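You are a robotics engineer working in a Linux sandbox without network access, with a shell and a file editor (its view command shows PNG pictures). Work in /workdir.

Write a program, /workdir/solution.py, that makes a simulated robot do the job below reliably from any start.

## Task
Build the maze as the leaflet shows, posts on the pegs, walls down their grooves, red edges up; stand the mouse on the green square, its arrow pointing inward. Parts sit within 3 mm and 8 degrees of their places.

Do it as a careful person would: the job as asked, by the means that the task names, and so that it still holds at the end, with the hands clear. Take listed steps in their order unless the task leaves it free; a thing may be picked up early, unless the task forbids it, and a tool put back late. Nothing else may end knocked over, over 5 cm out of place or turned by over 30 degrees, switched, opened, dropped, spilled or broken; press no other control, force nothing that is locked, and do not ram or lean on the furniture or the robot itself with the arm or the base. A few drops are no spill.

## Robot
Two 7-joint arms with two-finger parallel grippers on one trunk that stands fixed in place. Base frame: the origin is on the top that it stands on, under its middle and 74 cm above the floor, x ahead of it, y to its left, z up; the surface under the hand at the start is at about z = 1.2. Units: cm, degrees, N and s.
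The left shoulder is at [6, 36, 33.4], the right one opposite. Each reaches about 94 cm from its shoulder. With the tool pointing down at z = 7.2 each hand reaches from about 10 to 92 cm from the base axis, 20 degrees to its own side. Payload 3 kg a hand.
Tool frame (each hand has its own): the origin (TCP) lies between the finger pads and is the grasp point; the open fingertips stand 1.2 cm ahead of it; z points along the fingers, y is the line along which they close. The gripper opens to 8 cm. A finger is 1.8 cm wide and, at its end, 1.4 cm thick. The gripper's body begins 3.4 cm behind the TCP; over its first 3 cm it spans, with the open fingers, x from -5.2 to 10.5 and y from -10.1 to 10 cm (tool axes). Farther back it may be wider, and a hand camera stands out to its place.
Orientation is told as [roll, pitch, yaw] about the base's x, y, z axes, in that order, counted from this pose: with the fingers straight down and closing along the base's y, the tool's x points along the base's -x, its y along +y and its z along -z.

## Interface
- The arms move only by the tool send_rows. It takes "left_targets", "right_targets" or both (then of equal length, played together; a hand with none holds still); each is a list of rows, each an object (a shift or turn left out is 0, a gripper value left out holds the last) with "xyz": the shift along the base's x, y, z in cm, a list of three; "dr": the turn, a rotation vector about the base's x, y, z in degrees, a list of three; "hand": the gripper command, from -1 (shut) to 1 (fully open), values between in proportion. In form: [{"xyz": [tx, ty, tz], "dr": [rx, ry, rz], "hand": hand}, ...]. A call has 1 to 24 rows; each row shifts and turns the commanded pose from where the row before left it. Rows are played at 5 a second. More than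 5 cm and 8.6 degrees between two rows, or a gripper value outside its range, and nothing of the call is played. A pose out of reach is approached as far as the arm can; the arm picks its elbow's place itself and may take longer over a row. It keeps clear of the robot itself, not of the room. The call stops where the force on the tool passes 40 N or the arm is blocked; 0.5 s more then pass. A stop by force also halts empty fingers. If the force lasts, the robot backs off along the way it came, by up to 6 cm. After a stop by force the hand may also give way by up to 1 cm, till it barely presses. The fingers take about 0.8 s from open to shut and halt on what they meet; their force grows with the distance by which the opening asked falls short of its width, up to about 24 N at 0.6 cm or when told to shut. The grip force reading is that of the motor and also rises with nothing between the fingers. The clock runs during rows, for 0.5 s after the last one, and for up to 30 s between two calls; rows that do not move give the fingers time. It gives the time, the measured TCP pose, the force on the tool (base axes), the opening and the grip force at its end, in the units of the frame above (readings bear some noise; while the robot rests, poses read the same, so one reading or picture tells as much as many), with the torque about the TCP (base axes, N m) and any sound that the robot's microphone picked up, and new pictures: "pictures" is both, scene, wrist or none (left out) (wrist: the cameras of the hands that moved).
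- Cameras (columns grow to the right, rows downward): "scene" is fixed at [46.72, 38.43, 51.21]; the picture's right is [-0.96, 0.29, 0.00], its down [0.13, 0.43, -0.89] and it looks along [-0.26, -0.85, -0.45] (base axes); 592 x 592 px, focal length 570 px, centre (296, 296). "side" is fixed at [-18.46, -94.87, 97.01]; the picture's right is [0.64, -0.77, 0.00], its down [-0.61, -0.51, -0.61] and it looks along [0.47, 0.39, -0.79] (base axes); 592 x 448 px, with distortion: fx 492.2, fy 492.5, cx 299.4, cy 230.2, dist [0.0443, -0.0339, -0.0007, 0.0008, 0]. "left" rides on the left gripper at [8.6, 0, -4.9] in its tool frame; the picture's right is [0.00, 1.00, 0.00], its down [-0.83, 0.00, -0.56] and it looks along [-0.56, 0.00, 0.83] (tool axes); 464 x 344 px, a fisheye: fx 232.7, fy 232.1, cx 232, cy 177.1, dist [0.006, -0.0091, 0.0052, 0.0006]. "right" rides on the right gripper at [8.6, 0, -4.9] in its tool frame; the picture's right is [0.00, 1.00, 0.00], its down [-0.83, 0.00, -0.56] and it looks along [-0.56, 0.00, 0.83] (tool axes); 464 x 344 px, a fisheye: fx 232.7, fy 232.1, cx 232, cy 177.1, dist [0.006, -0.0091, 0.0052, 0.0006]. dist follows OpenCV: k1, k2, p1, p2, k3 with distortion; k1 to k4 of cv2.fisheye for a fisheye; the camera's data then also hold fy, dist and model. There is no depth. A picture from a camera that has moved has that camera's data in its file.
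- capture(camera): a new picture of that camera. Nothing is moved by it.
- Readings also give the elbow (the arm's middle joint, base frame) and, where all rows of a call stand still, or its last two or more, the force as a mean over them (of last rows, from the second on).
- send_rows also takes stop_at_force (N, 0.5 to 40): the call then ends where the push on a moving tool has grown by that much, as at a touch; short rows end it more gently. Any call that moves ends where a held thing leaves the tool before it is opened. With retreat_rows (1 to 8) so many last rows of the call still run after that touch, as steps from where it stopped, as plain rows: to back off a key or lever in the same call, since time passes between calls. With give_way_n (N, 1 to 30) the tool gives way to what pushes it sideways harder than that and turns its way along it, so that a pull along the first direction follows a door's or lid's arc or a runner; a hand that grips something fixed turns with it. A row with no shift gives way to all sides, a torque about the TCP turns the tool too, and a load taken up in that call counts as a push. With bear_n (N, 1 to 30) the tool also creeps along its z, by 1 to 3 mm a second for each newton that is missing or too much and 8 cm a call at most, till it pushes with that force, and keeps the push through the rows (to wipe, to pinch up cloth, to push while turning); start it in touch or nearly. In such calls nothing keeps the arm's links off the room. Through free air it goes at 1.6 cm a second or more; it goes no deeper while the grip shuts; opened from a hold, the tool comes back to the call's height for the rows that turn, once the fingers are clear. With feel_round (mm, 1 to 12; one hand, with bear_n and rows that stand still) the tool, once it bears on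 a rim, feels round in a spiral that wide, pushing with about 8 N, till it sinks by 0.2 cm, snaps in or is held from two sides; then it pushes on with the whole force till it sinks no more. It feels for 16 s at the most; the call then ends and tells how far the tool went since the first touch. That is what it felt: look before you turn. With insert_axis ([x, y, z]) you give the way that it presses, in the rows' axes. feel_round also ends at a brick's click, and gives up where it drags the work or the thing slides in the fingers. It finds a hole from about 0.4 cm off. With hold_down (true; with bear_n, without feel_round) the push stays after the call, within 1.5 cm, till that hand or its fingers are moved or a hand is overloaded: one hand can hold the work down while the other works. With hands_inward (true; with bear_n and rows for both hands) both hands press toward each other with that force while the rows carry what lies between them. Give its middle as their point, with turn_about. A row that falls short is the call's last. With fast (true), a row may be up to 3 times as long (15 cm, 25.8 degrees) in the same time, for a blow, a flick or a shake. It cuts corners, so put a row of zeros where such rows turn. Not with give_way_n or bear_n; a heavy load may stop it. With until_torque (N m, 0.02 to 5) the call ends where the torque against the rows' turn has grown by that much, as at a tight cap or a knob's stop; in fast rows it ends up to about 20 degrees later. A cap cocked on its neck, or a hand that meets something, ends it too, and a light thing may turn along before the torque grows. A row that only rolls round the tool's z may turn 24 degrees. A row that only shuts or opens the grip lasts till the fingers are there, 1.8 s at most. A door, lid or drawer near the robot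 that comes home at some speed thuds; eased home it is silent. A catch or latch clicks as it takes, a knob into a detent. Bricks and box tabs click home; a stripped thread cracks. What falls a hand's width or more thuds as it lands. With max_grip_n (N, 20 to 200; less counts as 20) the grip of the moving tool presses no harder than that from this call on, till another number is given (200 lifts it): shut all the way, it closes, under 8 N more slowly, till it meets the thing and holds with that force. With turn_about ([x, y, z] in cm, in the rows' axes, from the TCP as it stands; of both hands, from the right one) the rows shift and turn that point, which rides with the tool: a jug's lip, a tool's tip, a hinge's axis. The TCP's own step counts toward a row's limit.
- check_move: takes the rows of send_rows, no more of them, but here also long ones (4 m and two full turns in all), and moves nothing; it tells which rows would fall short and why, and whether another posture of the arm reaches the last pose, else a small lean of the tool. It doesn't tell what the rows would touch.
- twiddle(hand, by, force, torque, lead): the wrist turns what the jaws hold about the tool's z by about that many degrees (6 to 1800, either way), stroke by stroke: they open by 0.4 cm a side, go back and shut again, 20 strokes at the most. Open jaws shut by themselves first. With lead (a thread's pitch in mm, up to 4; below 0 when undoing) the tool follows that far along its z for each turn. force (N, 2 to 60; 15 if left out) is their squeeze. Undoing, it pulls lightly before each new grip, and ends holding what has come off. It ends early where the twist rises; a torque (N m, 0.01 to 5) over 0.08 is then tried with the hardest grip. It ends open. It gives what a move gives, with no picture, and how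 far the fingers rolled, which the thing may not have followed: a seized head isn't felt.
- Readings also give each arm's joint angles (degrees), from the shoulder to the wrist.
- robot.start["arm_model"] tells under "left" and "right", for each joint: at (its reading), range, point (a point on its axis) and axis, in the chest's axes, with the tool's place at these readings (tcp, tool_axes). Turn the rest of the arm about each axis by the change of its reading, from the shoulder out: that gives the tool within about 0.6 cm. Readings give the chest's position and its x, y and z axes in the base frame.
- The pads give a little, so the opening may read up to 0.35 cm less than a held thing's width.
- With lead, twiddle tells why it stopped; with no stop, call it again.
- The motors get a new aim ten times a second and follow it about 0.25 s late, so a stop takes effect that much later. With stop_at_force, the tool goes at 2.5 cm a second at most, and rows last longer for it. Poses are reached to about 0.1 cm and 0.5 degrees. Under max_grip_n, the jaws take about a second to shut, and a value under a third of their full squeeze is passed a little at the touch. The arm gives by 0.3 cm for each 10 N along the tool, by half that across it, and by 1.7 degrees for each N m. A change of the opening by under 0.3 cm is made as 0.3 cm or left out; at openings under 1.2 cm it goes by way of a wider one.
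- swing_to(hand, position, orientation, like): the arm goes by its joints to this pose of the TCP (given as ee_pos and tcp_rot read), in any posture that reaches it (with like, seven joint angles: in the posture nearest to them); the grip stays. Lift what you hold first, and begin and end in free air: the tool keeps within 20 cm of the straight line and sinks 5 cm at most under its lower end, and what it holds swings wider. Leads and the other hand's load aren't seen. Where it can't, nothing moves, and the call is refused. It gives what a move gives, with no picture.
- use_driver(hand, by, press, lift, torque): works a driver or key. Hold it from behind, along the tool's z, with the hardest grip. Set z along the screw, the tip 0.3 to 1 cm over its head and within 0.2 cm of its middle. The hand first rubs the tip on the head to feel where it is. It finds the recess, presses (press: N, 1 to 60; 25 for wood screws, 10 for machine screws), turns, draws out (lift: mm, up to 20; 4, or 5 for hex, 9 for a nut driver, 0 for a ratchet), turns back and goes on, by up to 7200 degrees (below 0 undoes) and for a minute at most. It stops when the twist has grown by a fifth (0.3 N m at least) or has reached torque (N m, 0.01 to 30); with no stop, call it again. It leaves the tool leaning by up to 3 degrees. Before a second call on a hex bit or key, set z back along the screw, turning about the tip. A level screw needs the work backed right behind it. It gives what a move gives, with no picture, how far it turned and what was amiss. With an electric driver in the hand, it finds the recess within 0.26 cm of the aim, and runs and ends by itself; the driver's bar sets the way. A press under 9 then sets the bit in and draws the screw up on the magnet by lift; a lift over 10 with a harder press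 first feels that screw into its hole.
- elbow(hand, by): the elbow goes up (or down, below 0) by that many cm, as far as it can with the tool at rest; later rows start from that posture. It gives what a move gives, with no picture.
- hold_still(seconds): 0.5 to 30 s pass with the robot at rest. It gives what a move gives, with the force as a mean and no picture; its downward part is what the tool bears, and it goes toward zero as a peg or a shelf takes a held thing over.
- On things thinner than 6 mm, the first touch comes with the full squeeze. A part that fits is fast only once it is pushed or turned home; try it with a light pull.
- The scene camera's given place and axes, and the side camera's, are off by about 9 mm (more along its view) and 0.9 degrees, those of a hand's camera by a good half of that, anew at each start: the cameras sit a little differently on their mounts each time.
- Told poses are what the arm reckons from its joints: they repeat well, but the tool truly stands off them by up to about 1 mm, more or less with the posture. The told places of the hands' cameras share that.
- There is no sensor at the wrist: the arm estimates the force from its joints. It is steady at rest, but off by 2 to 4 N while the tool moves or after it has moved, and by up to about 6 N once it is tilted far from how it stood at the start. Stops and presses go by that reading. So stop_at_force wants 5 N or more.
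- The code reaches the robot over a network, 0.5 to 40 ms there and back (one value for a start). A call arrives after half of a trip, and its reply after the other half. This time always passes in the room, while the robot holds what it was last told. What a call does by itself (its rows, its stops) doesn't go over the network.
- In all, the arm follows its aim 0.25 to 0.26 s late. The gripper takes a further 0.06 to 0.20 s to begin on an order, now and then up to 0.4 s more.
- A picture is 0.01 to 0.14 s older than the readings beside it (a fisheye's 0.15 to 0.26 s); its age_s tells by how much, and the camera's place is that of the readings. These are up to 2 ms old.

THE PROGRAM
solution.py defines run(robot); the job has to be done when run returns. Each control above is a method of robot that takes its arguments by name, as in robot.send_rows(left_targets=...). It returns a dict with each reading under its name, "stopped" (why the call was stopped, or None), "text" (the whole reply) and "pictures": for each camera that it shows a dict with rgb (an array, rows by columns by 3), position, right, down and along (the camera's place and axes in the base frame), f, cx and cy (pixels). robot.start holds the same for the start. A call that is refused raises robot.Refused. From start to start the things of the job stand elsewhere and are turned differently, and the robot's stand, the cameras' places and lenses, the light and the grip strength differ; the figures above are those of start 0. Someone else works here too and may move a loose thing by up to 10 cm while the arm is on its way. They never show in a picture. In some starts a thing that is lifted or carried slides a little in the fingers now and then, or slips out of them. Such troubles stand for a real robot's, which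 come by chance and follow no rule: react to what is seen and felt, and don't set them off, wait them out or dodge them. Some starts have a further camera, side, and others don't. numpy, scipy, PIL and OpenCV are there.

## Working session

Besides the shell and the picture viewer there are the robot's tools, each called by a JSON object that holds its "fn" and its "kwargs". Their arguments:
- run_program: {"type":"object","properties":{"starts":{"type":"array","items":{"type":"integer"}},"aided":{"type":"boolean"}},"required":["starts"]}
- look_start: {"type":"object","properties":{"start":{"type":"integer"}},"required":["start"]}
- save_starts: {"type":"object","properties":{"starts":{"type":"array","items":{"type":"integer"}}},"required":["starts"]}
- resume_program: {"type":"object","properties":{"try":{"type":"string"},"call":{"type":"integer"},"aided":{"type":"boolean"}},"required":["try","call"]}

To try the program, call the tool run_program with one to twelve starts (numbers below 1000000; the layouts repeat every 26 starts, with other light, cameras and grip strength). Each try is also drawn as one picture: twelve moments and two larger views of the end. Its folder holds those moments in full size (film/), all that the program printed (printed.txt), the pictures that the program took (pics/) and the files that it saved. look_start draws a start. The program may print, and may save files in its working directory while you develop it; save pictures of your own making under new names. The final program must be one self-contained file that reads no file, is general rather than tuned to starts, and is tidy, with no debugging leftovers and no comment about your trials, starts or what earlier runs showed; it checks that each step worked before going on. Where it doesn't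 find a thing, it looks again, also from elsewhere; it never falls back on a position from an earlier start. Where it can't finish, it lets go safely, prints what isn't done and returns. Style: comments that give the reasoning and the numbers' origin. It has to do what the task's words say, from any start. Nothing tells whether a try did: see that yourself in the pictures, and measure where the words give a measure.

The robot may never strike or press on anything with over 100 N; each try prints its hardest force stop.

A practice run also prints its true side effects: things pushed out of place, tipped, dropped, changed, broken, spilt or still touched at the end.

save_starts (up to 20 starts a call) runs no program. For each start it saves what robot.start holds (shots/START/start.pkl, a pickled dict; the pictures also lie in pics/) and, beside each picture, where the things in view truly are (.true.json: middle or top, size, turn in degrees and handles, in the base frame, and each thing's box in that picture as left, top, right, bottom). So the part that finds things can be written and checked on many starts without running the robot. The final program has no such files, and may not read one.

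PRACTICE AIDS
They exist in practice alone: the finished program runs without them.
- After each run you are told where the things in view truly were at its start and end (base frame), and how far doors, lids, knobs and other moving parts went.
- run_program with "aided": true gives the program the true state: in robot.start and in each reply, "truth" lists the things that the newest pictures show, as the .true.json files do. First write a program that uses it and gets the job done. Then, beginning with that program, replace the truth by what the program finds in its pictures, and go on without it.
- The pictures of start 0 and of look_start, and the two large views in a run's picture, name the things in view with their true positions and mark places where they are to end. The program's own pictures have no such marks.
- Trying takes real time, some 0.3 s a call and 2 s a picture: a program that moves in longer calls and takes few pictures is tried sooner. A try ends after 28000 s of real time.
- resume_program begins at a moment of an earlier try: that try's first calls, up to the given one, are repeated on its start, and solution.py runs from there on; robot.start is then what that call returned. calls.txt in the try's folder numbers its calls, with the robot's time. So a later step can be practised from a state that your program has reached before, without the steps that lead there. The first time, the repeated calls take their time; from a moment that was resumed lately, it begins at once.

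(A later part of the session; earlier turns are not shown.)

View /tmp/a.png

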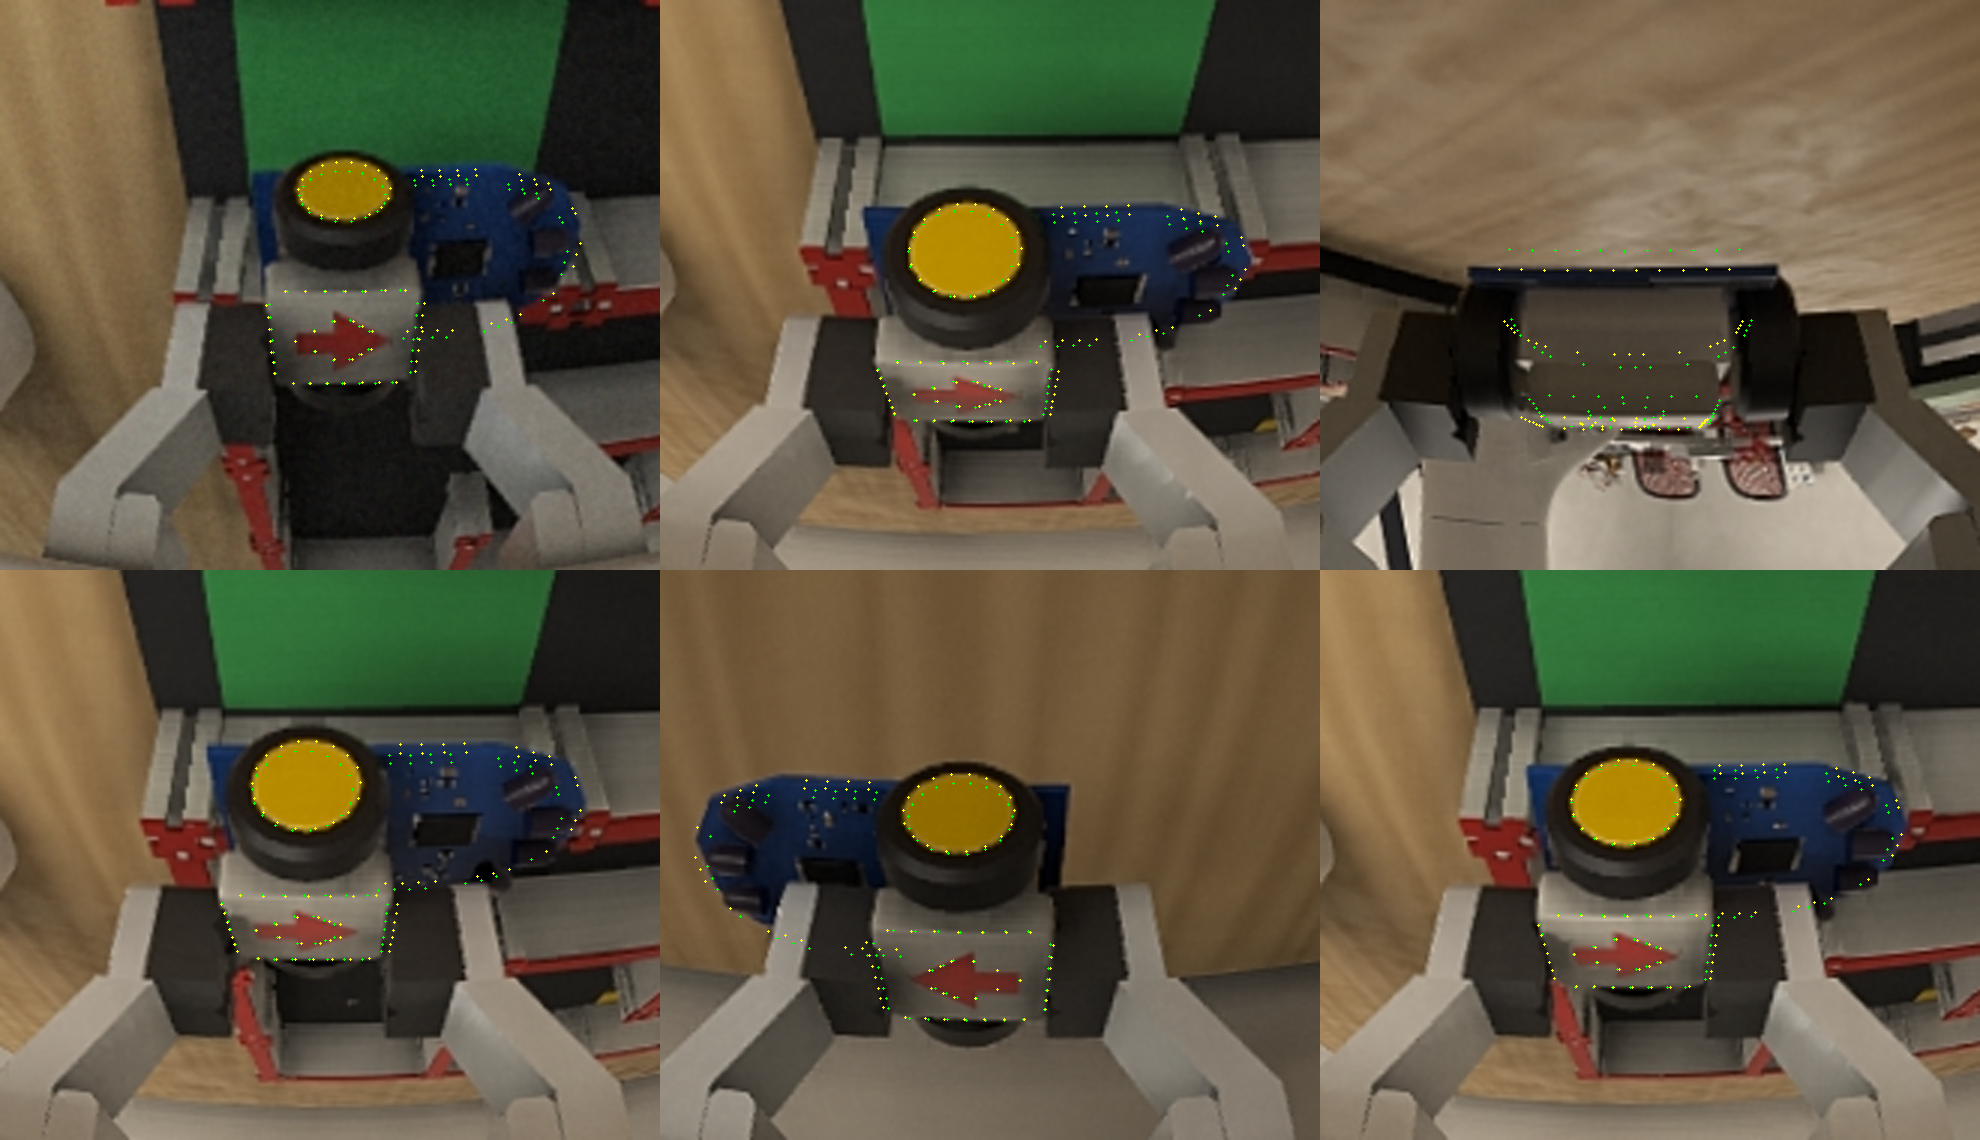

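```bash
cd /workdir; wc -l src/*.py; cat src/00_head.py src/05_dev.py src/10_geometry.py src/20_kit.py
```

```text
    11 src/00_head.py
    22 src/05_dev.py
    96 src/10_geometry.py
   220 src/20_kit.py
   178 src/30_view.py
   286 src/40_arm.py
   241 src/50_room.py
   227 src/60_sight.py
   269 src/70_survey.py
   349 src/80_plan.py
   366 src/90_work.py
  2265 total
"""Builds the leaflet's maze and stands the mouse on its green square.

Everything is found with the hands' cameras, by fitting the kit's edges to their pictures.
The board also serves to calibrate these cameras. For each slot, in the leaflet's order,
the program picks the part, arm and grip that leave most room, takes the part by its top,
measures part and board in one picture just over the slot, lowers it by feel, and
measures the result. A part that no grip takes straight to its slot is first set down
at a handier spot, or pushed there. One that was moved or has fallen is searched for;
if it lies on its side, the other hand takes it over to stand it up again.
"""

import pickle as _pickle, time as _time #DEV
_N=[0]; _T0=_time.process_time(); _F=[] #DEV
def _out(*a): #DEV
    if not _F: _F.append(open('log.txt','w')) #DEV
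    print(*a, file=_F[0], flush=True) #DEV
def note(*a): _out('  #', *a) #DEV
def log(name, arm): #DEV
    r, s = arm.reading, arm.side #DEV
    _out(f"    {r['t']:.1f} {s[0]} {name} {r[s+'_ee_pos']} {r[s+'_tcp_rot']} F{r[s+'_wrist_force']} w{r[s+'_grip_width']} g{r[s+'_finger_force']} j{[round(x) for x in r[s+'_joint angles']]}", ('STOP ' + r['stopped'][:230]) if r['stopped'] else '') #DEV
    if any(w in r['text'] for w in ('thud', 'click', 'crack', 'microphone', 'sound', 'heard')): _out('    TEXT', r['text'][-300:].replace('\n', ' | '), [k for k in r if 'right' not in k and 'left' not in k]) #DEV
def keep(view, picture, arm): #DEV
    _N[0] += 1 #DEV
    _pickle.dump({'pic': picture, 'tool': view.tool, 'mount': view.mount, 'opening': view.opening, 'side': arm.side, 'held': arm.held and (arm.held.kind, arm.held.frame), 'reading': {k: v for k, v in arm.reading.items() if k != 'pictures'}}, open(f'v{_N[0]:03d}.pkl', 'wb')) #DEV
    _out(f'  # view v{_N[0]:03d} cpu {_time.process_time()-_T0:.0f}') #DEV
def dump(name, *a): #DEV
    _pickle.dump([[{'pic': {'rgb': v.rgb, 'f': v.focal[0], 'fy': v.focal[1], 'cx': v.centre[0], 'cy': v.centre[1], 'dist': list(v.lens[-2::-1])}, 'tool': v.tool, 'mount': v.mount, 'opening': v.opening} for v in a[0]], *a[1:]], open(f'{name}{_N[0]:03d}.pkl', 'wb')) #DEV
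import faulthandler as _fh, signal as _sig #DEV
_W=open('watchdog.txt','w') if __name__!='devlib' else None #DEV
_fh.dump_traceback_later(5400, exit=True, file=_W) #DEV
def _cpu(*a): raise RuntimeError('cpu watchdog') #DEV
try: _sig.signal(_sig.SIGPROF,_cpu); _sig.setitimer(_sig.ITIMER_PROF,2000) #DEV
except Exception as _e: print('no cpu watchdog',_e) #DEV
import contextlib
import functools
import itertools

import cv2
import numpy as np
from scipy.optimize import least_squares
from scipy.spatial.transform import Rotation


# ---------------------------------------------------------------------------
# Poses: 4 x 4 matrices; lengths in cm, angles in degrees
# ---------------------------------------------------------------------------

def pose(rotation=np.eye(3), place=(0, 0, 0)):
    matrix = np.eye(4)
    matrix[:3, :3], matrix[:3, 3] = rotation, place
    return matrix


def shift(x=0.0, y=0.0, z=0.0):
    return pose(place=(x, y, z))


def turn(axis, angle):
    return pose(Rotation.from_euler(axis, angle, degrees=True).as_matrix())


def inv(matrix):
    return pose(matrix[:3, :3].T, -matrix[:3, :3].T @ matrix[:3, 3])


def apply(matrix, points):
    return np.asarray(points, float) @ matrix[:3, :3].T + matrix[:3, 3]


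def twist(six):
    """The pose of a shift (3 numbers) and a rotation vector (3 numbers)."""
    return pose(Rotation.from_rotvec(six[3:], degrees=True).as_matrix(), six[:3])


def untwist(matrix):
    return np.r_[matrix[:3, 3], Rotation.from_matrix(matrix[:3, :3]).as_rotvec(degrees=True)]


def angle_between(first, second):
    return norm(untwist(inv(first) @ second)[3:])


def flat(x, y, yaw, z=0.0):
    """An upright pose."""
    return shift(x, y, z) @ turn('z', yaw)


def yaw_of(matrix):
    return np.degrees(np.arctan2(matrix[1, 0], matrix[0, 0]))


def norm(vector):
    return np.linalg.norm(vector, axis=-1)


def apart(first, second):
    """The level distance between two poses."""
    return norm(first[:2, 3] - second[:2, 3])


DOWN = pose(np.diag([-1.0, 1.0, -1.0]))  # the tool at roll = pitch = yaw = 0


class Boxes:
    """A set of boxes, each given as (pose, lowest corner, highest corner)."""

    def __init__(self, boxes):
        self.list = list(boxes)
        frames = [inv(frame @ pose(place=np.add(low, high) / 2)) for frame, low, high in self.list]
        self.frames = np.reshape(frames, (-1, 4, 4))
        self.half = np.reshape([np.subtract(high, low) / 2 for _, low, high in self.list], (-1, 3))

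    def _local(self, points):
        stacked = points @ self.frames[:, :3, :3].reshape(-1, 3).T
        return stacked.reshape(points.shape[:-1] + (len(self.list), 3)) + self.frames[:, :3, 3]

    def distance(self, points):
        """From each point to the nearest box (below 0 inside one)."""
        beyond = np.abs(self._local(points)) - self.half
        signed = norm(np.maximum(beyond, 0)) + np.minimum(beyond.max(-1), 0)
        return signed.min(-1, initial=np.inf)

    def hide(self, eye, points, grow):
        """Which points lie behind a box; a box that holds the point itself does not count."""
        start, end, half = self._local(eye), self._local(points), self.half + grow
        with np.errstate(divide='ignore', invalid='ignore'):
            first, second = (-half - start) / (end - start), (half - start) / (end - start)
        enter, leave = np.minimum(first, second).max(-1), np.maximum(first, second).min(-1)
        return ((enter < leave) & (leave > 0) & (leave < 1)).any(-1)


# ---------------------------------------------------------------------------
# The kit, as measured in calibrated close-ups
# ---------------------------------------------------------------------------
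# A part's frame lies in the middle of its foot, z up, x along a wall or along
# the mouse's arrow. The board's frame lies on the table under its middle, with
# x away from the open side.

PITCH = 9.6       # from peg to peg
FLOOR = 1.2       # the board's top over the table
HEIGHT = 3.6      # of posts and walls
PEG = (0.25, 2.2)  # half width, height
CAP = 0.16        # how far the red reaches down the sides
HALF = {'post': (0.8, 0.8), 'wall': (4.25, 0.5), 'mouse': (2.85, 2.3)}  # with tongues and wheels
TALL = {'post': HEIGHT, 'wall': HEIGHT, 'mouse': 2.1}
WALL_BODY = 3.9   # half length of a wall without its tongues
SQUARE = 3.9      # half side of the green and of the chequered square
# The block between the mouse's wheels bears a white label with the arrow.
BLOCK_AT, BLOCK_HALF = -1.49, 1.18
ARROW = [(-2.28, -0.26), (-1.66, -0.26), (-1.66, -0.74), (-0.78, 0), (-1.66, 0.74), (-1.66, 0.26), (-2.28, 0.26)]
# Its blue circuit board: the left half of the outline, and the heights of its faces.
PLATE, PLATE_FACES = [(-2.79, 1.95), (1.12, 1.95), (2.3, 1.47), (2.8, 0.57)], (0.19, 0.34)
AXLE, HUB = np.array([BLOCK_AT, 0, 1.06]), 0.69  # the middle between the wheels; a yellow hub's radius
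ALIKE = {'post': (0, 90, 180, 270), 'wall': (0, 180), 'mouse': (0,)}  # turns that change nothing

# The leaflet's steps 2 to 6. A node is (column, row), counted as in its plan
# "from above": column 0 to 4 from the left, row 0 to 3 from the open side.
LEAFLET = [
    [('post', (column, row)) for row in (2, 1) for column in (1, 2, 3)],
    [('wall', (3, 2), (3, 3)), ('wall', (2, 2), (3, 2)), ('wall', (2, 1), (2, 2))],
    [('wall', (1, 1), (1, 2)), ('wall', (1, 0), (1, 1)), ('wall', (3, 1), (4, 1))],
    [('wall', (1, 0), (2, 0)), ('wall', (2, 0), (3, 0)), ('wall', (3, 0), (4, 0))],
    [('mouse', (0.5, 0.5))],
]
# What its step 1 shows as standing already: the rim's posts and three of its sides.
RIM = ([('post', (column, row)) for column in range(5) for row in range(4)
        if column in (0, 4) or row in (0, 3)]
       + [('wall', (column, 3), (column + 1, 3)) for column in range(4)]
       + [('wall', (column, row), (column, row + 1)) for column in (0, 4) for row in range(3)])
GREEN_CELL, CHEQUERED_CELL = (0.5, 0.5), (3.5, 2.5)


def node(column, row):
    return np.array([(row - 1.5) * PITCH, (2 - column) * PITCH, FLOOR])


def seat(slot):
    """Where the part of a slot stands, in the board's frame."""
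    ends = [node(*end) for end in slot[1:]]
    along = ends[-1] - ends[0]
    return pose(place=np.mean(ends, 0)) @ turn('z', np.degrees(np.arctan2(along[1], along[0])))


def box_of(kind, frame):
    half_x, half_y = HALF[kind]
    return frame, (-half_x, -half_y, 0), (half_x, half_y, TALL[kind])


def solids(kind, frame):
    """A part as boxes; the mouse's are its circuit board with the chips, and its block with the wheels."""
    if kind != 'mouse':
        return [box_of(kind, frame)]
    half_x, half_y = HALF[kind]
    return [(frame, (-half_x, -2, 0), (half_x, 2, 0.7)),
            (frame, (BLOCK_AT - BLOCK_HALF, -half_y, 0), (BLOCK_AT + BLOCK_HALF, half_y, TALL[kind]))]


def cloud(kind):
    """Points about 0.25 cm apart all through a part."""
    return np.vstack([list(itertools.product(*(np.linspace(a, b, int((b - a) / 0.25) + 2) for a, b in zip(low, high))))
                      for _, low, high in solids(kind, np.eye(4))])


CLOUD = {kind: cloud(kind) for kind in HALF}
X, Y, Z, NONE = *np.eye(3), np.zeros(3)


def middle_of(kind, frame):
    return apply(frame, TALL[kind] / 2 * Z)


def nearest_alike(kind, frame, other):
    """Of the poses in which a part looks as it does at frame, the one turned least from other."""
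    return min((frame @ turn('z', angle) for angle in ALIKE[kind]), key=lambda each: angle_between(each, other))


def laid_flat(kind, frame, floor=0.0):
    """The nearest pose in which a part rests squarely on a floor; a wall does not stand on its tongue."""
    normals = [sign * axis for axis in (X, Y, Z)[kind == 'wall':] for sign in (1, -1)]
    up = max((frame[:3, :3] @ normal for normal in normals), key=lambda normal: normal[2])
    level = pose(Rotation.align_vectors([Z], [up])[0].as_matrix() @ frame[:3, :3])
    x, y, _ = middle_of(kind, frame) - middle_of(kind, level)
    return shift(x, y, floor - apply(level, CLOUD[kind])[:, 2].min()) @ level


# What falls across an edge: redness, green or yellow, blueness, whiteness; or the shade changes either way.
RED, PRINT, BLUE, PALE, SHADE = range(5)
EDGE = np.dtype([('point', float, 3), ('along', float, 3), ('out', float, 3),
                 ('front', float, 3), ('back', float, 3), ('channel', int)])


def edge(middle, along, offsets, out, front, back, channel):
    """Samples of an edge. The channel's value falls toward out; the edge shows
    where the face with normal front looks at the camera and back does not."""
    return np.array([(middle + offset * along, along, out, front, back, channel)
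                     for offset in offsets], EDGE)


def moved(edges, frame):
    result = edges.copy()
    result['point'] = apply(frame, edges['point'])
    for field in ('along', 'out', 'front', 'back'):
        result[field] = edges[field] @ frame[:3, :3].T
    return result


def sides(kind):
    """A part's four sides: normal, direction, distance, and where to sample
    them, clear of the corners, the grooves and the tongues."""
    for sign in (1, -1):
        if kind == 'post':
            legs = (-0.62, -0.5, -0.38, 0.38, 0.5, 0.62)
            yield sign * X, Y, HALF[kind][0], legs
            yield sign * Y, X, HALF[kind][1], legs
        else:
            yield sign * X, Y, WALL_BODY, (-0.36, -0.3, 0.3, 0.36)
            yield sign * Y, X, HALF[kind][1], np.linspace(-3.6, 3.6, 13)


def cap_edges(kind):
    """The outline of a part's red cap."""
    edges = []
    for normal, along, reach, offsets in sides(kind):
        top = normal * reach + HEIGHT * Z
        edges.append(edge(top, along, offsets, normal + Z, Z, normal, RED))
        edges.append(edge(top - CAP * Z, along, offsets, normal - Z, normal, NONE, RED))
    return np.concatenate(edges)


def body_edges(kind):
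    """The outline of a part's white body: its foot and its upright corners."""
    edges = []
    for normal, along, reach, offsets in sides(kind):
        edges.append(edge(normal * reach, along, offsets, normal - Z, normal, NONE, PALE))
        width = WALL_BODY if kind == 'wall' and along is X else HALF[kind][1]
        for side in (along, -along):
            edges.append(edge(normal * reach + side * width, Z, np.linspace(0.3, 3.0, 7),
                              normal + side, normal, side, PALE))
    return np.concatenate(edges)


def shade_edges(kind):
    """The same edges for a part that lies anyhow: they show as soon as one of their two faces does."""
    edges = body_edges(kind)
    edges['channel'] = SHADE
    foot = edges[edges['back'].any(1) == 0]
    foot['front'], foot['back'] = -Z, foot['front'].copy()
    edges['back'][edges['front'][:, 1] != 0] = NONE
    return np.concatenate([edges, foot])


def square_edges(middle, half, count, channel=PRINT):
    offsets = np.linspace(0.3 - half, half - 0.3, count)
    return [edge(middle + out * half, np.cross(Z, out), offsets, out, Z, NONE, channel)
            for out in (X, -X, Y, -Y)]


def polygon_edges(corners, front, channel, spacing):
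    """The edges of a patch whose corners run anticlockwise round its normal front."""
    edges = []
    for first, second in zip(corners, np.roll(corners, -1, 0)):
        length = norm(second - first)
        along, count = (second - first) / length, int(max(length - 0.5, 0) / spacing / 2)
        edges.append(edge((first + second) / 2, along, np.arange(-count, count + 1) * spacing, np.cross(along, front), front, NONE, channel))
    return edges


def label_edges():
    """The outlines of the mouse's label and of its arrow."""
    top = TALL['mouse'] * Z
    return np.concatenate(square_edges(BLOCK_AT * X + top, BLOCK_HALF, 7, PALE)
                          + polygon_edges(np.c_[ARROW, np.zeros(len(ARROW))] + top, Z, RED, 0.2))


def chassis_edges():
    """The outlines of the mouse's hubs and of its circuit board, clear of its wheels and its block."""
    clockwise, edges = PLATE + [(x, -y) for x, y in PLATE[::-1]], []
    hub = HUB * np.array([np.cos(angle) * Z + np.sin(angle) * X for angle in np.radians(np.arange(0, 360, 20))])
    for height, sign in zip(PLATE_FACES, (-1, 1)):
        rim = np.concatenate(polygon_edges(np.c_[clockwise, np.full(len(clockwise), height)][::-sign], sign * Z, BLUE, 0.3))
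        x = rim['point'][:, 0] - BLOCK_AT
        rim = rim[(x > BLOCK_HALF) | (x < -BLOCK_HALF) & (sign < 0)]
        # Its sides are blue too, so an edge shows where just one of its two faces does.
        rim['back'], rim['out'] = rim['out'], rim['out'] + sign * Z
        twin = rim.copy()
        twin['front'], twin['back'] = rim['back'], rim['front']
        edges += [rim, twin] + polygon_edges(AXLE + sign * HALF['mouse'][1] * Y + hub[::sign], sign * Y, PRINT, 1)
    return np.concatenate(edges)


def board_edges():
    """The edges that are fixed to the board: the rim's caps and the printed squares."""
    edges = []
    for slot in RIM:
        cap = moved(cap_edges(slot[0]), seat(slot))
        neighbours = Boxes(box_of(other[0], seat(other)) for other in RIM if other != slot)
        edges.append(cap[neighbours.distance(cap['point']) > 0.11])
    edges += square_edges(node(*GREEN_CELL), SQUARE, 12)
    for i, j in itertools.product(range(4), repeat=2):
        if (i + j) % 2 == 0:
            middle = node(*CHEQUERED_CELL) + np.array([i - 1.5, j - 1.5, 0]) * SQUARE / 2
            edges += square_edges(middle, SQUARE / 4, 3)
    return np.concatenate(edges)


TOP_EDGES = {'post': cap_edges('post'), 'wall': cap_edges('wall'), 'mouse': label_edges()}
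ALL_EDGES, FALLEN_EDGES = ({kind: np.concatenate([top, chassis_edges() if kind == 'mouse' else lower_edges(kind)])
                            for kind, top in TOP_EDGES.items()} for lower_edges in (body_edges, shade_edges))
BOARD_EDGES = board_edges()
```

```bash
cd /workdir; cat src/80_plan.py
```

```text
# ---------------------------------------------------------------------------
# Grips
# ---------------------------------------------------------------------------

HOVER = 6.5  # over a grip's pose: a held part's foot then passes 1.7 cm over the rim
SLACK = 0.7  # how much wider than a part the fingers open to let it go
STAND_OFF = 15.0  # how far from the part a hand begins and ends a handover


def tip_depth(tilt, roll=0):
    """How far the lowest corner of a pad lies under the TCP."""
    return 1.2 * np.cos(np.radians(tilt)) + 0.9 * abs(np.sin(np.radians(tilt))) + abs(roll) / 20


class Grip:
    """How a hand holds a part. The TCP is at base in the part's frame, whose y is the line on
    which the fingers close; the hand is tilted about that line (above 0 the camera goes up).
    Where nothing else reaches, it may come rolled and skewed; the closing pads then turn
    the part to suit them. up is upward in the part's frame."""

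    def __init__(self, kind, base, tilt=0, roll=0, skew=0, cost=0, up=Z):
        self.kind, self.base, self.upright = kind, base, base[2, 2] > 0.99
        # A hand is tilted far to reach in beside an arm's base, so it comes and goes on a slant.
        self.out = up + 0.6 * (tilt > 30) * (base @ turn('z', skew))[:3, 0]
        self.skewed = skew != 0
        self.holding = base @ turn('y', tilt) @ DOWN
        coming = base @ turn('z', skew) @ turn('x', roll) @ turn('y', tilt) @ DOWN
        low, high = self.between(self.holding, (0,), 0)
        self.width = high - low
        # The fingers pass the part with 0.5 cm to spare, all the way down.
        low, high = self.between(coming, np.arange(0, HEIGHT, 0.6), 0.25)
        self.coming, self.opening = coming @ shift(y=(low + high) / 2), high - low + 1.0
        self.cost = cost + abs(tilt) / 30 + abs(roll) / 15 + abs(skew) / 20
        self.name = (base[:3, 3].round(1).tolist(), base[:3, 1].round().tolist(), round(tilt), round(roll), round(skew)) #DEV

    def between(self, tool, heights, margin):
        """From where to where along the closing line the part lies in the fingers' way; backward if nowhere."""
        x, y, z = np.vstack([apply(inv(pose(place=height * self.out) @ tool), CLOUD[self.kind]) for height in heights]).T
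        met = y[(np.abs(x) < 0.9 + margin) & (z < 1.2 + margin)]
        return met.min(initial=8), met.max(initial=-8)


def upright_grip(kind, offset, tilt, roll=0, skew=0):
    """The pads cover the upper half of a post or wall; a little less where the box on the hand's back comes low."""
    return Grip(kind, shift(offset, 0, 2.8 + max(tilt - 40, 0) / 100), tilt, roll, skew, abs(offset) / 3)


def mouse_grips(tilt, roll=0, skew=0):
    """By its block from before and behind, by its wheels, or from nose to tail."""
    return [Grip('mouse', flat(x, 0, side + flip, clear + tip_depth(tilt, roll)), tilt, roll, skew, cost) for flip in (0, 180)
            for x, clear, side, cost in ((BLOCK_AT, 0.9, 90, 0), (BLOCK_AT, 0.5, 0, 0.3), (0, 0.17, 90, 1.5))]


def by_cost(grips):
    return sorted((grip for grip in grips if grip.width > 0.5 and grip.opening <= 8), key=lambda grip: grip.cost)


@functools.cache
def fine_grips(kind):
    """Those that are exact enough to build with."""
    tilts = (0, 12, -10, 24)
    if kind == 'mouse':
        return by_cost(grip for tilt in tilts for grip in mouse_grips(tilt))
    if kind == 'post':
        return by_cost(upright_grip(kind, 0, tilt) for tilt in tilts)
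    # A wall right before an arm's base can be put in only from the side, held by its very end.
    sideways = [(3, 36), (3.6, 48), (3.9, 60)]
    return by_cost(upright_grip(kind, *each) for each in list(itertools.product((0, 1.8, -1.8, 3), tilts)) + sideways)


@functools.cache
def rough_grips(kind):
    """All those that will do to move an upright part to a handier place."""
    dice, tilts = np.random.default_rng(0), (0, 12, -10, 24, -22, 36, 48, 60)
    if kind == 'mouse':
        return by_cost(grip for each in itertools.product(tilts, (0, 12, -12), (0, 18, -18)) for grip in mouse_grips(*each))
    # Tilted far, the pads reach 1.5 cm past the TCP, which may then stay short of the part.
    offsets, short, most = ((0, 1.8, -1.8, 3, -3, 3.9, -3.9), 4.4, 48) if kind == 'wall' else ((0,), 1.1, 35)
    square = list(itertools.product(offsets, tilts))
    slanted = [(*each, dice.choice((0, dice.uniform(-26, 26))), dice.uniform(-most, most)) for each in square * 28]
    # With so little of it between them, pads that come much askew squeeze the part out.
    shallow = itertools.product((short,), (48, 60), (0,), range(-18, 19, 3))
    return by_cost(upright_grip(kind, *each) for each in itertools.chain(square, slanted, shallow))


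def fallen_grips(kind, frame):
    """Grips for a part that lies anyhow: across each of its axes that is about level, as deep as may be."""
    up, grips, points = frame[2, :3], [], CLOUD[kind]
    if kind == 'mouse':
        # By its wheels, either way; its tapered nose gives a hold only from above or below.
        wheels = points[np.abs(points[:, 0] - BLOCK_AT) < BLOCK_HALF]
        lines, shares = [(Y, AXLE, wheels, 2), (Z, AXLE, wheels, 2)] + [(X, NONE, points, 3)] * int(abs(up[2]) > 0.85), (0,)
    else:
        lines, shares = [(axis, HEIGHT / 2 * Z, points, 2) for axis in (X, Y, Z)[kind == 'wall':]], (0, 0.55, -0.55, 0.8, -0.8)
    for (axis, middle, body, cost), sign in itertools.product(lines, (1, -1)):
        if abs(axis @ up) > 0.75:
            continue
        along = np.cross(sign * axis, up) / norm(np.cross(axis, up))
        level = pose(np.array([along, sign * axis, np.cross(along, sign * axis)]).T, middle)
        x, _, z = apply(inv(level), body).T
        slope = np.degrees(np.arcsin(sign * axis @ up))
        rolls = (0, 14, -14) if abs(slope) < 8 else (0, -slope / 2, -slope)
        for share, tilt, roll, depth in itertools.product(shares, (0, 20, -16, 36), rolls, (2, 1.4, 0.83, 0.6)):
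            offset = share * x.max()
            height = z[np.abs(x - offset) < 0.6].max() - depth + tip_depth(tilt)
            grips.append(Grip(kind, level @ shift(offset, 0, height), tilt, roll, 0, cost + 2.5 * max(1.4 - depth, 0) + abs(share), up))
    return by_cost(grips)


@functools.lru_cache(500)
def taking_grips(given):
    """The upright grips by which the other hand can take over a part that one holds by the given grip, as (cost, grip)."""
    found, kind, tilts = [], given.kind, (0, 15, 30, -12, -24)
    # 0.3 cm higher than for building, which leaves the other fingers room on a post.
    grips = ([grip for tilt in tilts for grip in mouse_grips(tilt)] if kind == 'mouse' else
             [Grip(kind, turn('z', angle) @ shift(offset, 0, 3.1), tilt, cost=abs(offset) / 3) for tilt in tilts
              for offset in ((1.8, -1.8, 3, -3, 0) if kind == 'wall' else (0,)) for angle in ALIKE[kind]])
    for grip in grips:
        moments = ([((given.holding, given.width), (shift(z=back) @ grip.holding, grip.opening + 1)) for back in (0, 1.5, 4, 8)]
                   + [((given.holding @ shift(z=-back), given.width + SLACK), (grip.holding, grip.width)) for back in (0, 1.5, 4, 8)])
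        gap = np.inf
        for moment in moments:
            gap = min(gap, hands_apart(*moment)) if gap > 0.2 else 0
        if gap > 0.2:
            found.append((grip.cost / 2 + 3 * max(0.9 - gap, 0), grip))
    return sorted(found, key=lambda each: each[0])


# ---------------------------------------------------------------------------
# Choosing a part, an arm and a grip
# ---------------------------------------------------------------------------

class Way:
    """A straight way down for a hand that stands at tool in a part's frame, upright or along out in that
    frame. Of the part's like poses it takes the one that suits the arm best; it may have to end short of it."""

    def __init__(self, space, frame, tool, opening, turns=(0,), shorts=(0,), out=None):
        self.arm, self.cost, self.frame, self.postures, self.short = space.arm, np.inf, frame, [], 0
        for short, angle in itertools.product(shorts, turns):
            if short < self.cost:
                turned = frame @ turn('z', angle)
                up = Z if out is None else turned[:3, :3] @ out
                cost, postures = space.descent([pose(place=height * up) @ turned @ tool for height in (short, HOVER / 2, HOVER)], self.arm.hand(opening))
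                if cost + short < self.cost:
                    self.cost, self.frame, self.postures, self.short = cost + short, turned, postures, short
        self.end = shift(z=self.short) @ self.frame @ tool


class Move:
    """What is done next with a part. The hand goes down the way fetch. With a grip it takes the part,
    to a slot if there is a way bring; without one it makes a stroke, from beside the part or on its top."""

    def __init__(self, cost=np.inf, part=None, fetch=None, grip=None, bring=None, stroke=None, beside=False):
        self.cost, self.part, self.fetch, self.grip, self.bring = cost, part, fetch, grip, bring
        self.stroke, self.beside = stroke, beside


class Planner(Surveyor):

    def way_to_part(self, space, part, grip):
        turns = ALIKE[part.kind] if part.upright else (0,)
        if grip.skewed:
            swung = apply(grip.coming @ inv(grip.holding), outline(part.kind, np.eye(4)))
            turns = [angle for angle in turns if self.room.off_feet(apply(part.frame @ turn('z', angle), swung)) > 0.3]
        return Way(space, part.frame, grip.coming, grip.opening, turns, out=grip.out)

    def way_to_slot(self, space, slot, tool, width):
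        # A wall that is well in its grooves may be let go early; it slides down by itself.
        return Way(space, self.room.board @ seat(slot), tool, width + SLACK, ALIKE[slot[0]], (0, 0.8, 1.4, 2.0) if slot[0] == 'wall' else (0,))

    def direct(self, slot, parts, without=(), known=None):
        """The cheapest move of one of these parts straight into a slot. The ways to the slot are kept in known."""
        best, known = Move(), {} if known is None else known
        parts = [part for part in parts if part.upright and part.kind == slot[0]]
        for arm in sorted(self.arms, key=self.handicap):
            space = self.space(arm, without)
            for grip in fine_grips(slot[0]):
                cost = self.handicap(arm) + grip.cost
                if cost >= best.cost or not parts:
                    break
                if (arm, grip) not in known:
                    known[arm, grip] = self.way_to_slot(space, slot, grip.holding, grip.width)
                bring = known[arm, grip]
                for part in parts:
                    if cost + bring.cost < best.cost:
                        fetch = self.way_to_part(space, part, grip)
                        if cost + bring.cost + fetch.cost < best.cost:
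                            best = Move(cost + bring.cost + fetch.cost, part, fetch, grip, bring)
        return best

    def pick(self, parts, without=(), ceiling=np.inf):
        """The cheapest way to take up one of these parts at all; the search ends at a ceiling of the cost."""
        best = Move(ceiling)
        for part in parts:
            grips = rough_grips(part.kind) if part.upright else fallen_grips(part.kind, part.frame)
            for arm in self.arms:
                space = self.space(arm, without)
                for grip in grips:
                    cost = self.handicap(arm) + grip.cost
                    if cost >= best.cost:
                        break
                    fetch = self.way_to_part(space, part, grip)
                    cost += fetch.cost
                    if cost < best.cost and not grip.upright:
                        # What the other hand cannot take over will have to be laid down and taken again.
                        cost += min((each for each, _ in taking_grips(grip)), default=6)
                    if cost < best.cost:
                        best = Move(cost, part, fetch, grip)
        return best

    def touch(self, part, points, stroke=NONE, beside=False):
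        """The cheapest way to bring the tips of the shut fingers to the first of these points that
        they can get to, on a part's top or beside it, and to make a stroke from there."""
        best = Move()
        spaces = [(self.space(arm, [] if beside else [part]), self.space(arm, [part])) for arm in self.arms]
        yaws = np.degrees(np.arctan2(stroke[1], stroke[0])) + np.arange(0, 360, 90 if beside else 30)
        for point in points:
            for (first, later), tilt, yaw in itertools.product(spaces, (0, 20, 40, 50, 60), yaws):
                # Of tilted pads, the lower corners count as the tips.
                short = (1.2 * np.sin(np.radians(tilt)) - 0.9 * np.cos(np.radians(tilt))) * (tilt > 0)
                cost, tool = self.handicap(first.arm) + tilt / 20, shift(short, 0, tip_depth(tilt)) @ turn('y', tilt) @ DOWN
                ways, worst = [], 0
                for place in np.linspace(point, point + stroke, 1 + int(norm(stroke))):
                    if cost + worst < best.cost:
                        ways.append(Way(later if ways else first, flat(*place[:2], yaw, place[2]), tool, 0))
                        worst = max(worst, ways[-1].cost)
                if cost + worst < best.cost:
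                    best = Move(cost + worst, part, ways[0], stroke=stroke, beside=beside)
            if best.part:
                break
        return best

    def slides(self, part):
        """The shifts that a part is free to make on its floor, as (cost, shift); the roomier their end the better."""
        room, options = self.room, []
        around = Boxes(room.things([part])[1:] + room.blockers())
        bodies = Boxes(MAST + [room.easel()] + [(shift(*foot), (-7, -7, 0), (7, 7, 30)) for foot in room.feet])
        points = apply(part.frame, CLOUD[part.kind][::5])
        for length, heading in itertools.product((1.5, 3, 5, 8, 12), np.arange(0, 360, 22.5)):
            slide = apply(turn('z', yaw_of(part.frame) + heading), length * X)
            gaps = [min(around.distance(moving).min(), room.off_feet(moving) - 0.3)
                    for moving in np.linspace(points, points + slide, 2 + int(2 * length))]
            end = part.middle + slide
            same_floor = room.on_board(end) if room.on_board(part.middle) else room.on_table(end)
            if min(gaps) > min(gaps[0], 0.2) - 0.1 and same_floor:
                topples = part.upright and part.kind == 'wall' and heading % 180 != 0
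                options.append((length / 10 + 10 * topples - min(gaps[-1], 4) - min(bodies.distance(end), 15) / 3, slide))
        return sorted(options, key=lambda option: option[0])

    def shoving(self, part):
        """A stroke that gets a part out of a tight place: to where it can be taken, or else to where it has more room."""
        points, floor, best = apply(part.frame, CLOUD[part.kind]), self.room.floor(part.middle), Move()
        # Dragged, it follows best if pressed in its middle; of a wall only an end may be within reach.
        spots = apply(part.frame, [(x, 0, TALL[part.kind] / 2) for x in {'post': (0,), 'wall': (0, 2, -2, 3.6, -3.6), 'mouse': (BLOCK_AT,)}[part.kind]])
        tops = [np.r_[spot[:2], points[norm(points[:, :2] - spot[:2]) < 0.9, 2].max()] for spot in spots]
        for cost, slide in self.slides(part)[:10]:
            # A push from behind is surer. The tips come down 2.1 cm from the part, 0.7 cm clear of it.
            ahead = slide / norm(slide)
            behind = part.middle + (((points - part.middle) @ ahead).min() - 2.1) * ahead
            starts = [np.r_[(behind + aside * np.cross(Z, ahead))[:2], floor + height]
                      for height in ((0.3, 1.7) if points[:, 2].max() > floor + 3 else (0.3,)) for aside in (0, 0.5, -0.5)]
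            move = self.touch(part, starts, slide + 0.7 * ahead, beside=True)
            if not move.part:
                move, cost = self.touch(part, tops, slide), cost + 2
            move.cost += cost
            if move.cost < best.cost:
                there = Loose(part.kind, laid_flat(part.kind, pose(place=slide) @ part.frame, floor))
                onward = self.pick([there], [part], min(best.cost - move.cost, 6 if there.upright else 16))
                move.cost += onward.cost if onward.part else 20
                best = min(best, move, key=lambda each: each.cost)
        return best

    def moves(self, slot):
        """Moves toward filling a slot, in the order of preference; some may be impossible."""
        room = self.room
        parts = [part for part in room.loose if part.kind == slot[0]]
        others = [part for part in room.loose if part.kind != slot[0]]
        # What has fallen on the board is easiest to get at before more walls stand,
        # and a wall in the open side would fence in what is right before it.
        front = slot[0] == 'wall' and slot[1][1] == slot[2][1] == 0
        strays = [part for part in room.loose if room.on_board(part.middle) or front and apart(part.frame, room.board @ seat(slot)) < 8]
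        yield self.direct(slot, [part for part in strays if room.on_board(part.middle)], strays)
        yield self.pick(strays)
        yield from (self.shoving(part) for part in strays if not part.upright)
        yield self.direct(slot, parts)
        yield from (self.shoving(part) for part in parts if part.escapes > 3)
        yield self.pick(parts)
        # Parts of other kinds may stand in the way.
        hemmed = self.pick(parts, others).part
        for other in sorted(others, key=lambda other: apart(other.frame, hemmed.frame))[:3] if hemmed else ():
            yield self.pick([other])
        yield from map(self.shoving, parts)

    def order(self, step):
        """A step's slots, those nearest to an arm's base first: the hand has least room there."""
        return sorted(step, key=lambda slot: min(apart(self.room.board @ seat(slot), pose(place=arm.shoulder)) for arm in self.arms))

    # -- where a held part can go --

    def spots(self):
        """Free places on the table beside and before the board, the roomiest first."""
        things = Boxes(self.room.things() + self.room.blockers())
        spots = [self.room.board @ shift(x, y) for x in range(-20, 9, 4) for y in range(-44, 45, 4)]
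        spots = [(min(things.distance(spot[:3, 3] + Z), self.room.off_feet(spot[:3, 3])), spot)
                 for spot in spots if self.room.on_table(spot[:3, 3])]
        return [spot for room, spot in sorted(spots, key=lambda each: -each[0]) if room > 5.5]

    def staging(self, arm, rest, slot):
        """The way down to a free spot for the held part, resting at rest; or None. A part
        for the slot should be able to go into it from there."""
        held, space, known, options = arm.held, self.space(arm), {}, []
        for spot in self.spots():
            for yaw in range(0, 360, 45):
                way = Way(space, spot @ turn('z', yaw) @ rest, inv(held.frame), held.width + SLACK)
                if way.cost < np.inf:
                    part = Loose(held.kind, way.frame)
                    onward = self.direct(slot, [part], known=known).cost if part.upright and held.kind == slot[0] else 0
                    options.append((way.cost + min(onward, 100), way))
            if sum(cost < 100 for cost, _ in options) > 20 or len(options) > 200:
                break
        return min(options, key=lambda option: option[0])[1] if options else None

    def meeting(self, giver):
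        """Where the other hand can take over the giver's part: its grip, and the postures
        of the giver and of the taker at STAND_OFF; or None."""
        taker, holding, best = self.other(giver), inv(giver.held.frame), (np.inf, None)
        give_space, take_space = self.space(giver), self.space(taker)
        dice = np.random.default_rng(len(self.room.mishaps))
        for grip_cost, grip in taking_grips(giver.held.grip)[:6]:
            # Both hands point down as well as they can, each from its own side.
            ahead, across = grip.holding[:3, 2] + holding[:3, 2], grip.holding[:3, 2] - holding[:3, 2]
            level = Rotation.align_vectors([np.sign(giver.shoulder[1]) * Y, -Z], [across, ahead + 0.01], [np.inf, 1])[0]
            for _ in range(60):
                middle, askew = dice.uniform((26, -32, 15), (46, 32, 27)), dice.normal(0, (15, 15, 35))
                frame = twist(np.r_[middle, askew]) @ pose(level.as_matrix()) @ shift(z=-HEIGHT / 2)
                # A part that fell from here would be harder to get off the board than off the table.
                cost = grip_cost + middle[2] / 10 + self.room.on_board(middle) + max(2 * (frame @ holding)[2, 2] + 1, 0)
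                give_cost, gives = give_space.descent([frame @ holding @ shift(z=-back) for back in (STAND_OFF, STAND_OFF / 2, 0)], giver.shape(), ALOFT)
                if cost + give_cost < best[0]:
                    line = [frame @ shift(z=back) @ grip.holding for back in (0, STAND_OFF / 2, STAND_OFF)]
                    take_cost, takes = take_space.descent(line, taker.hand(grip.opening), ALOFT)
                    if cost + give_cost + take_cost < best[0]:
                        takes = takes[Space(self.room, taker, gives[0]).link_gaps(takes) > STAND_OFF / 3]
                        if len(takes):
                            best = cost + give_cost + take_cost, (grip, gives[:1], takes)
        note('meeting cost', best[0]) #DEV
        return best[1]
```

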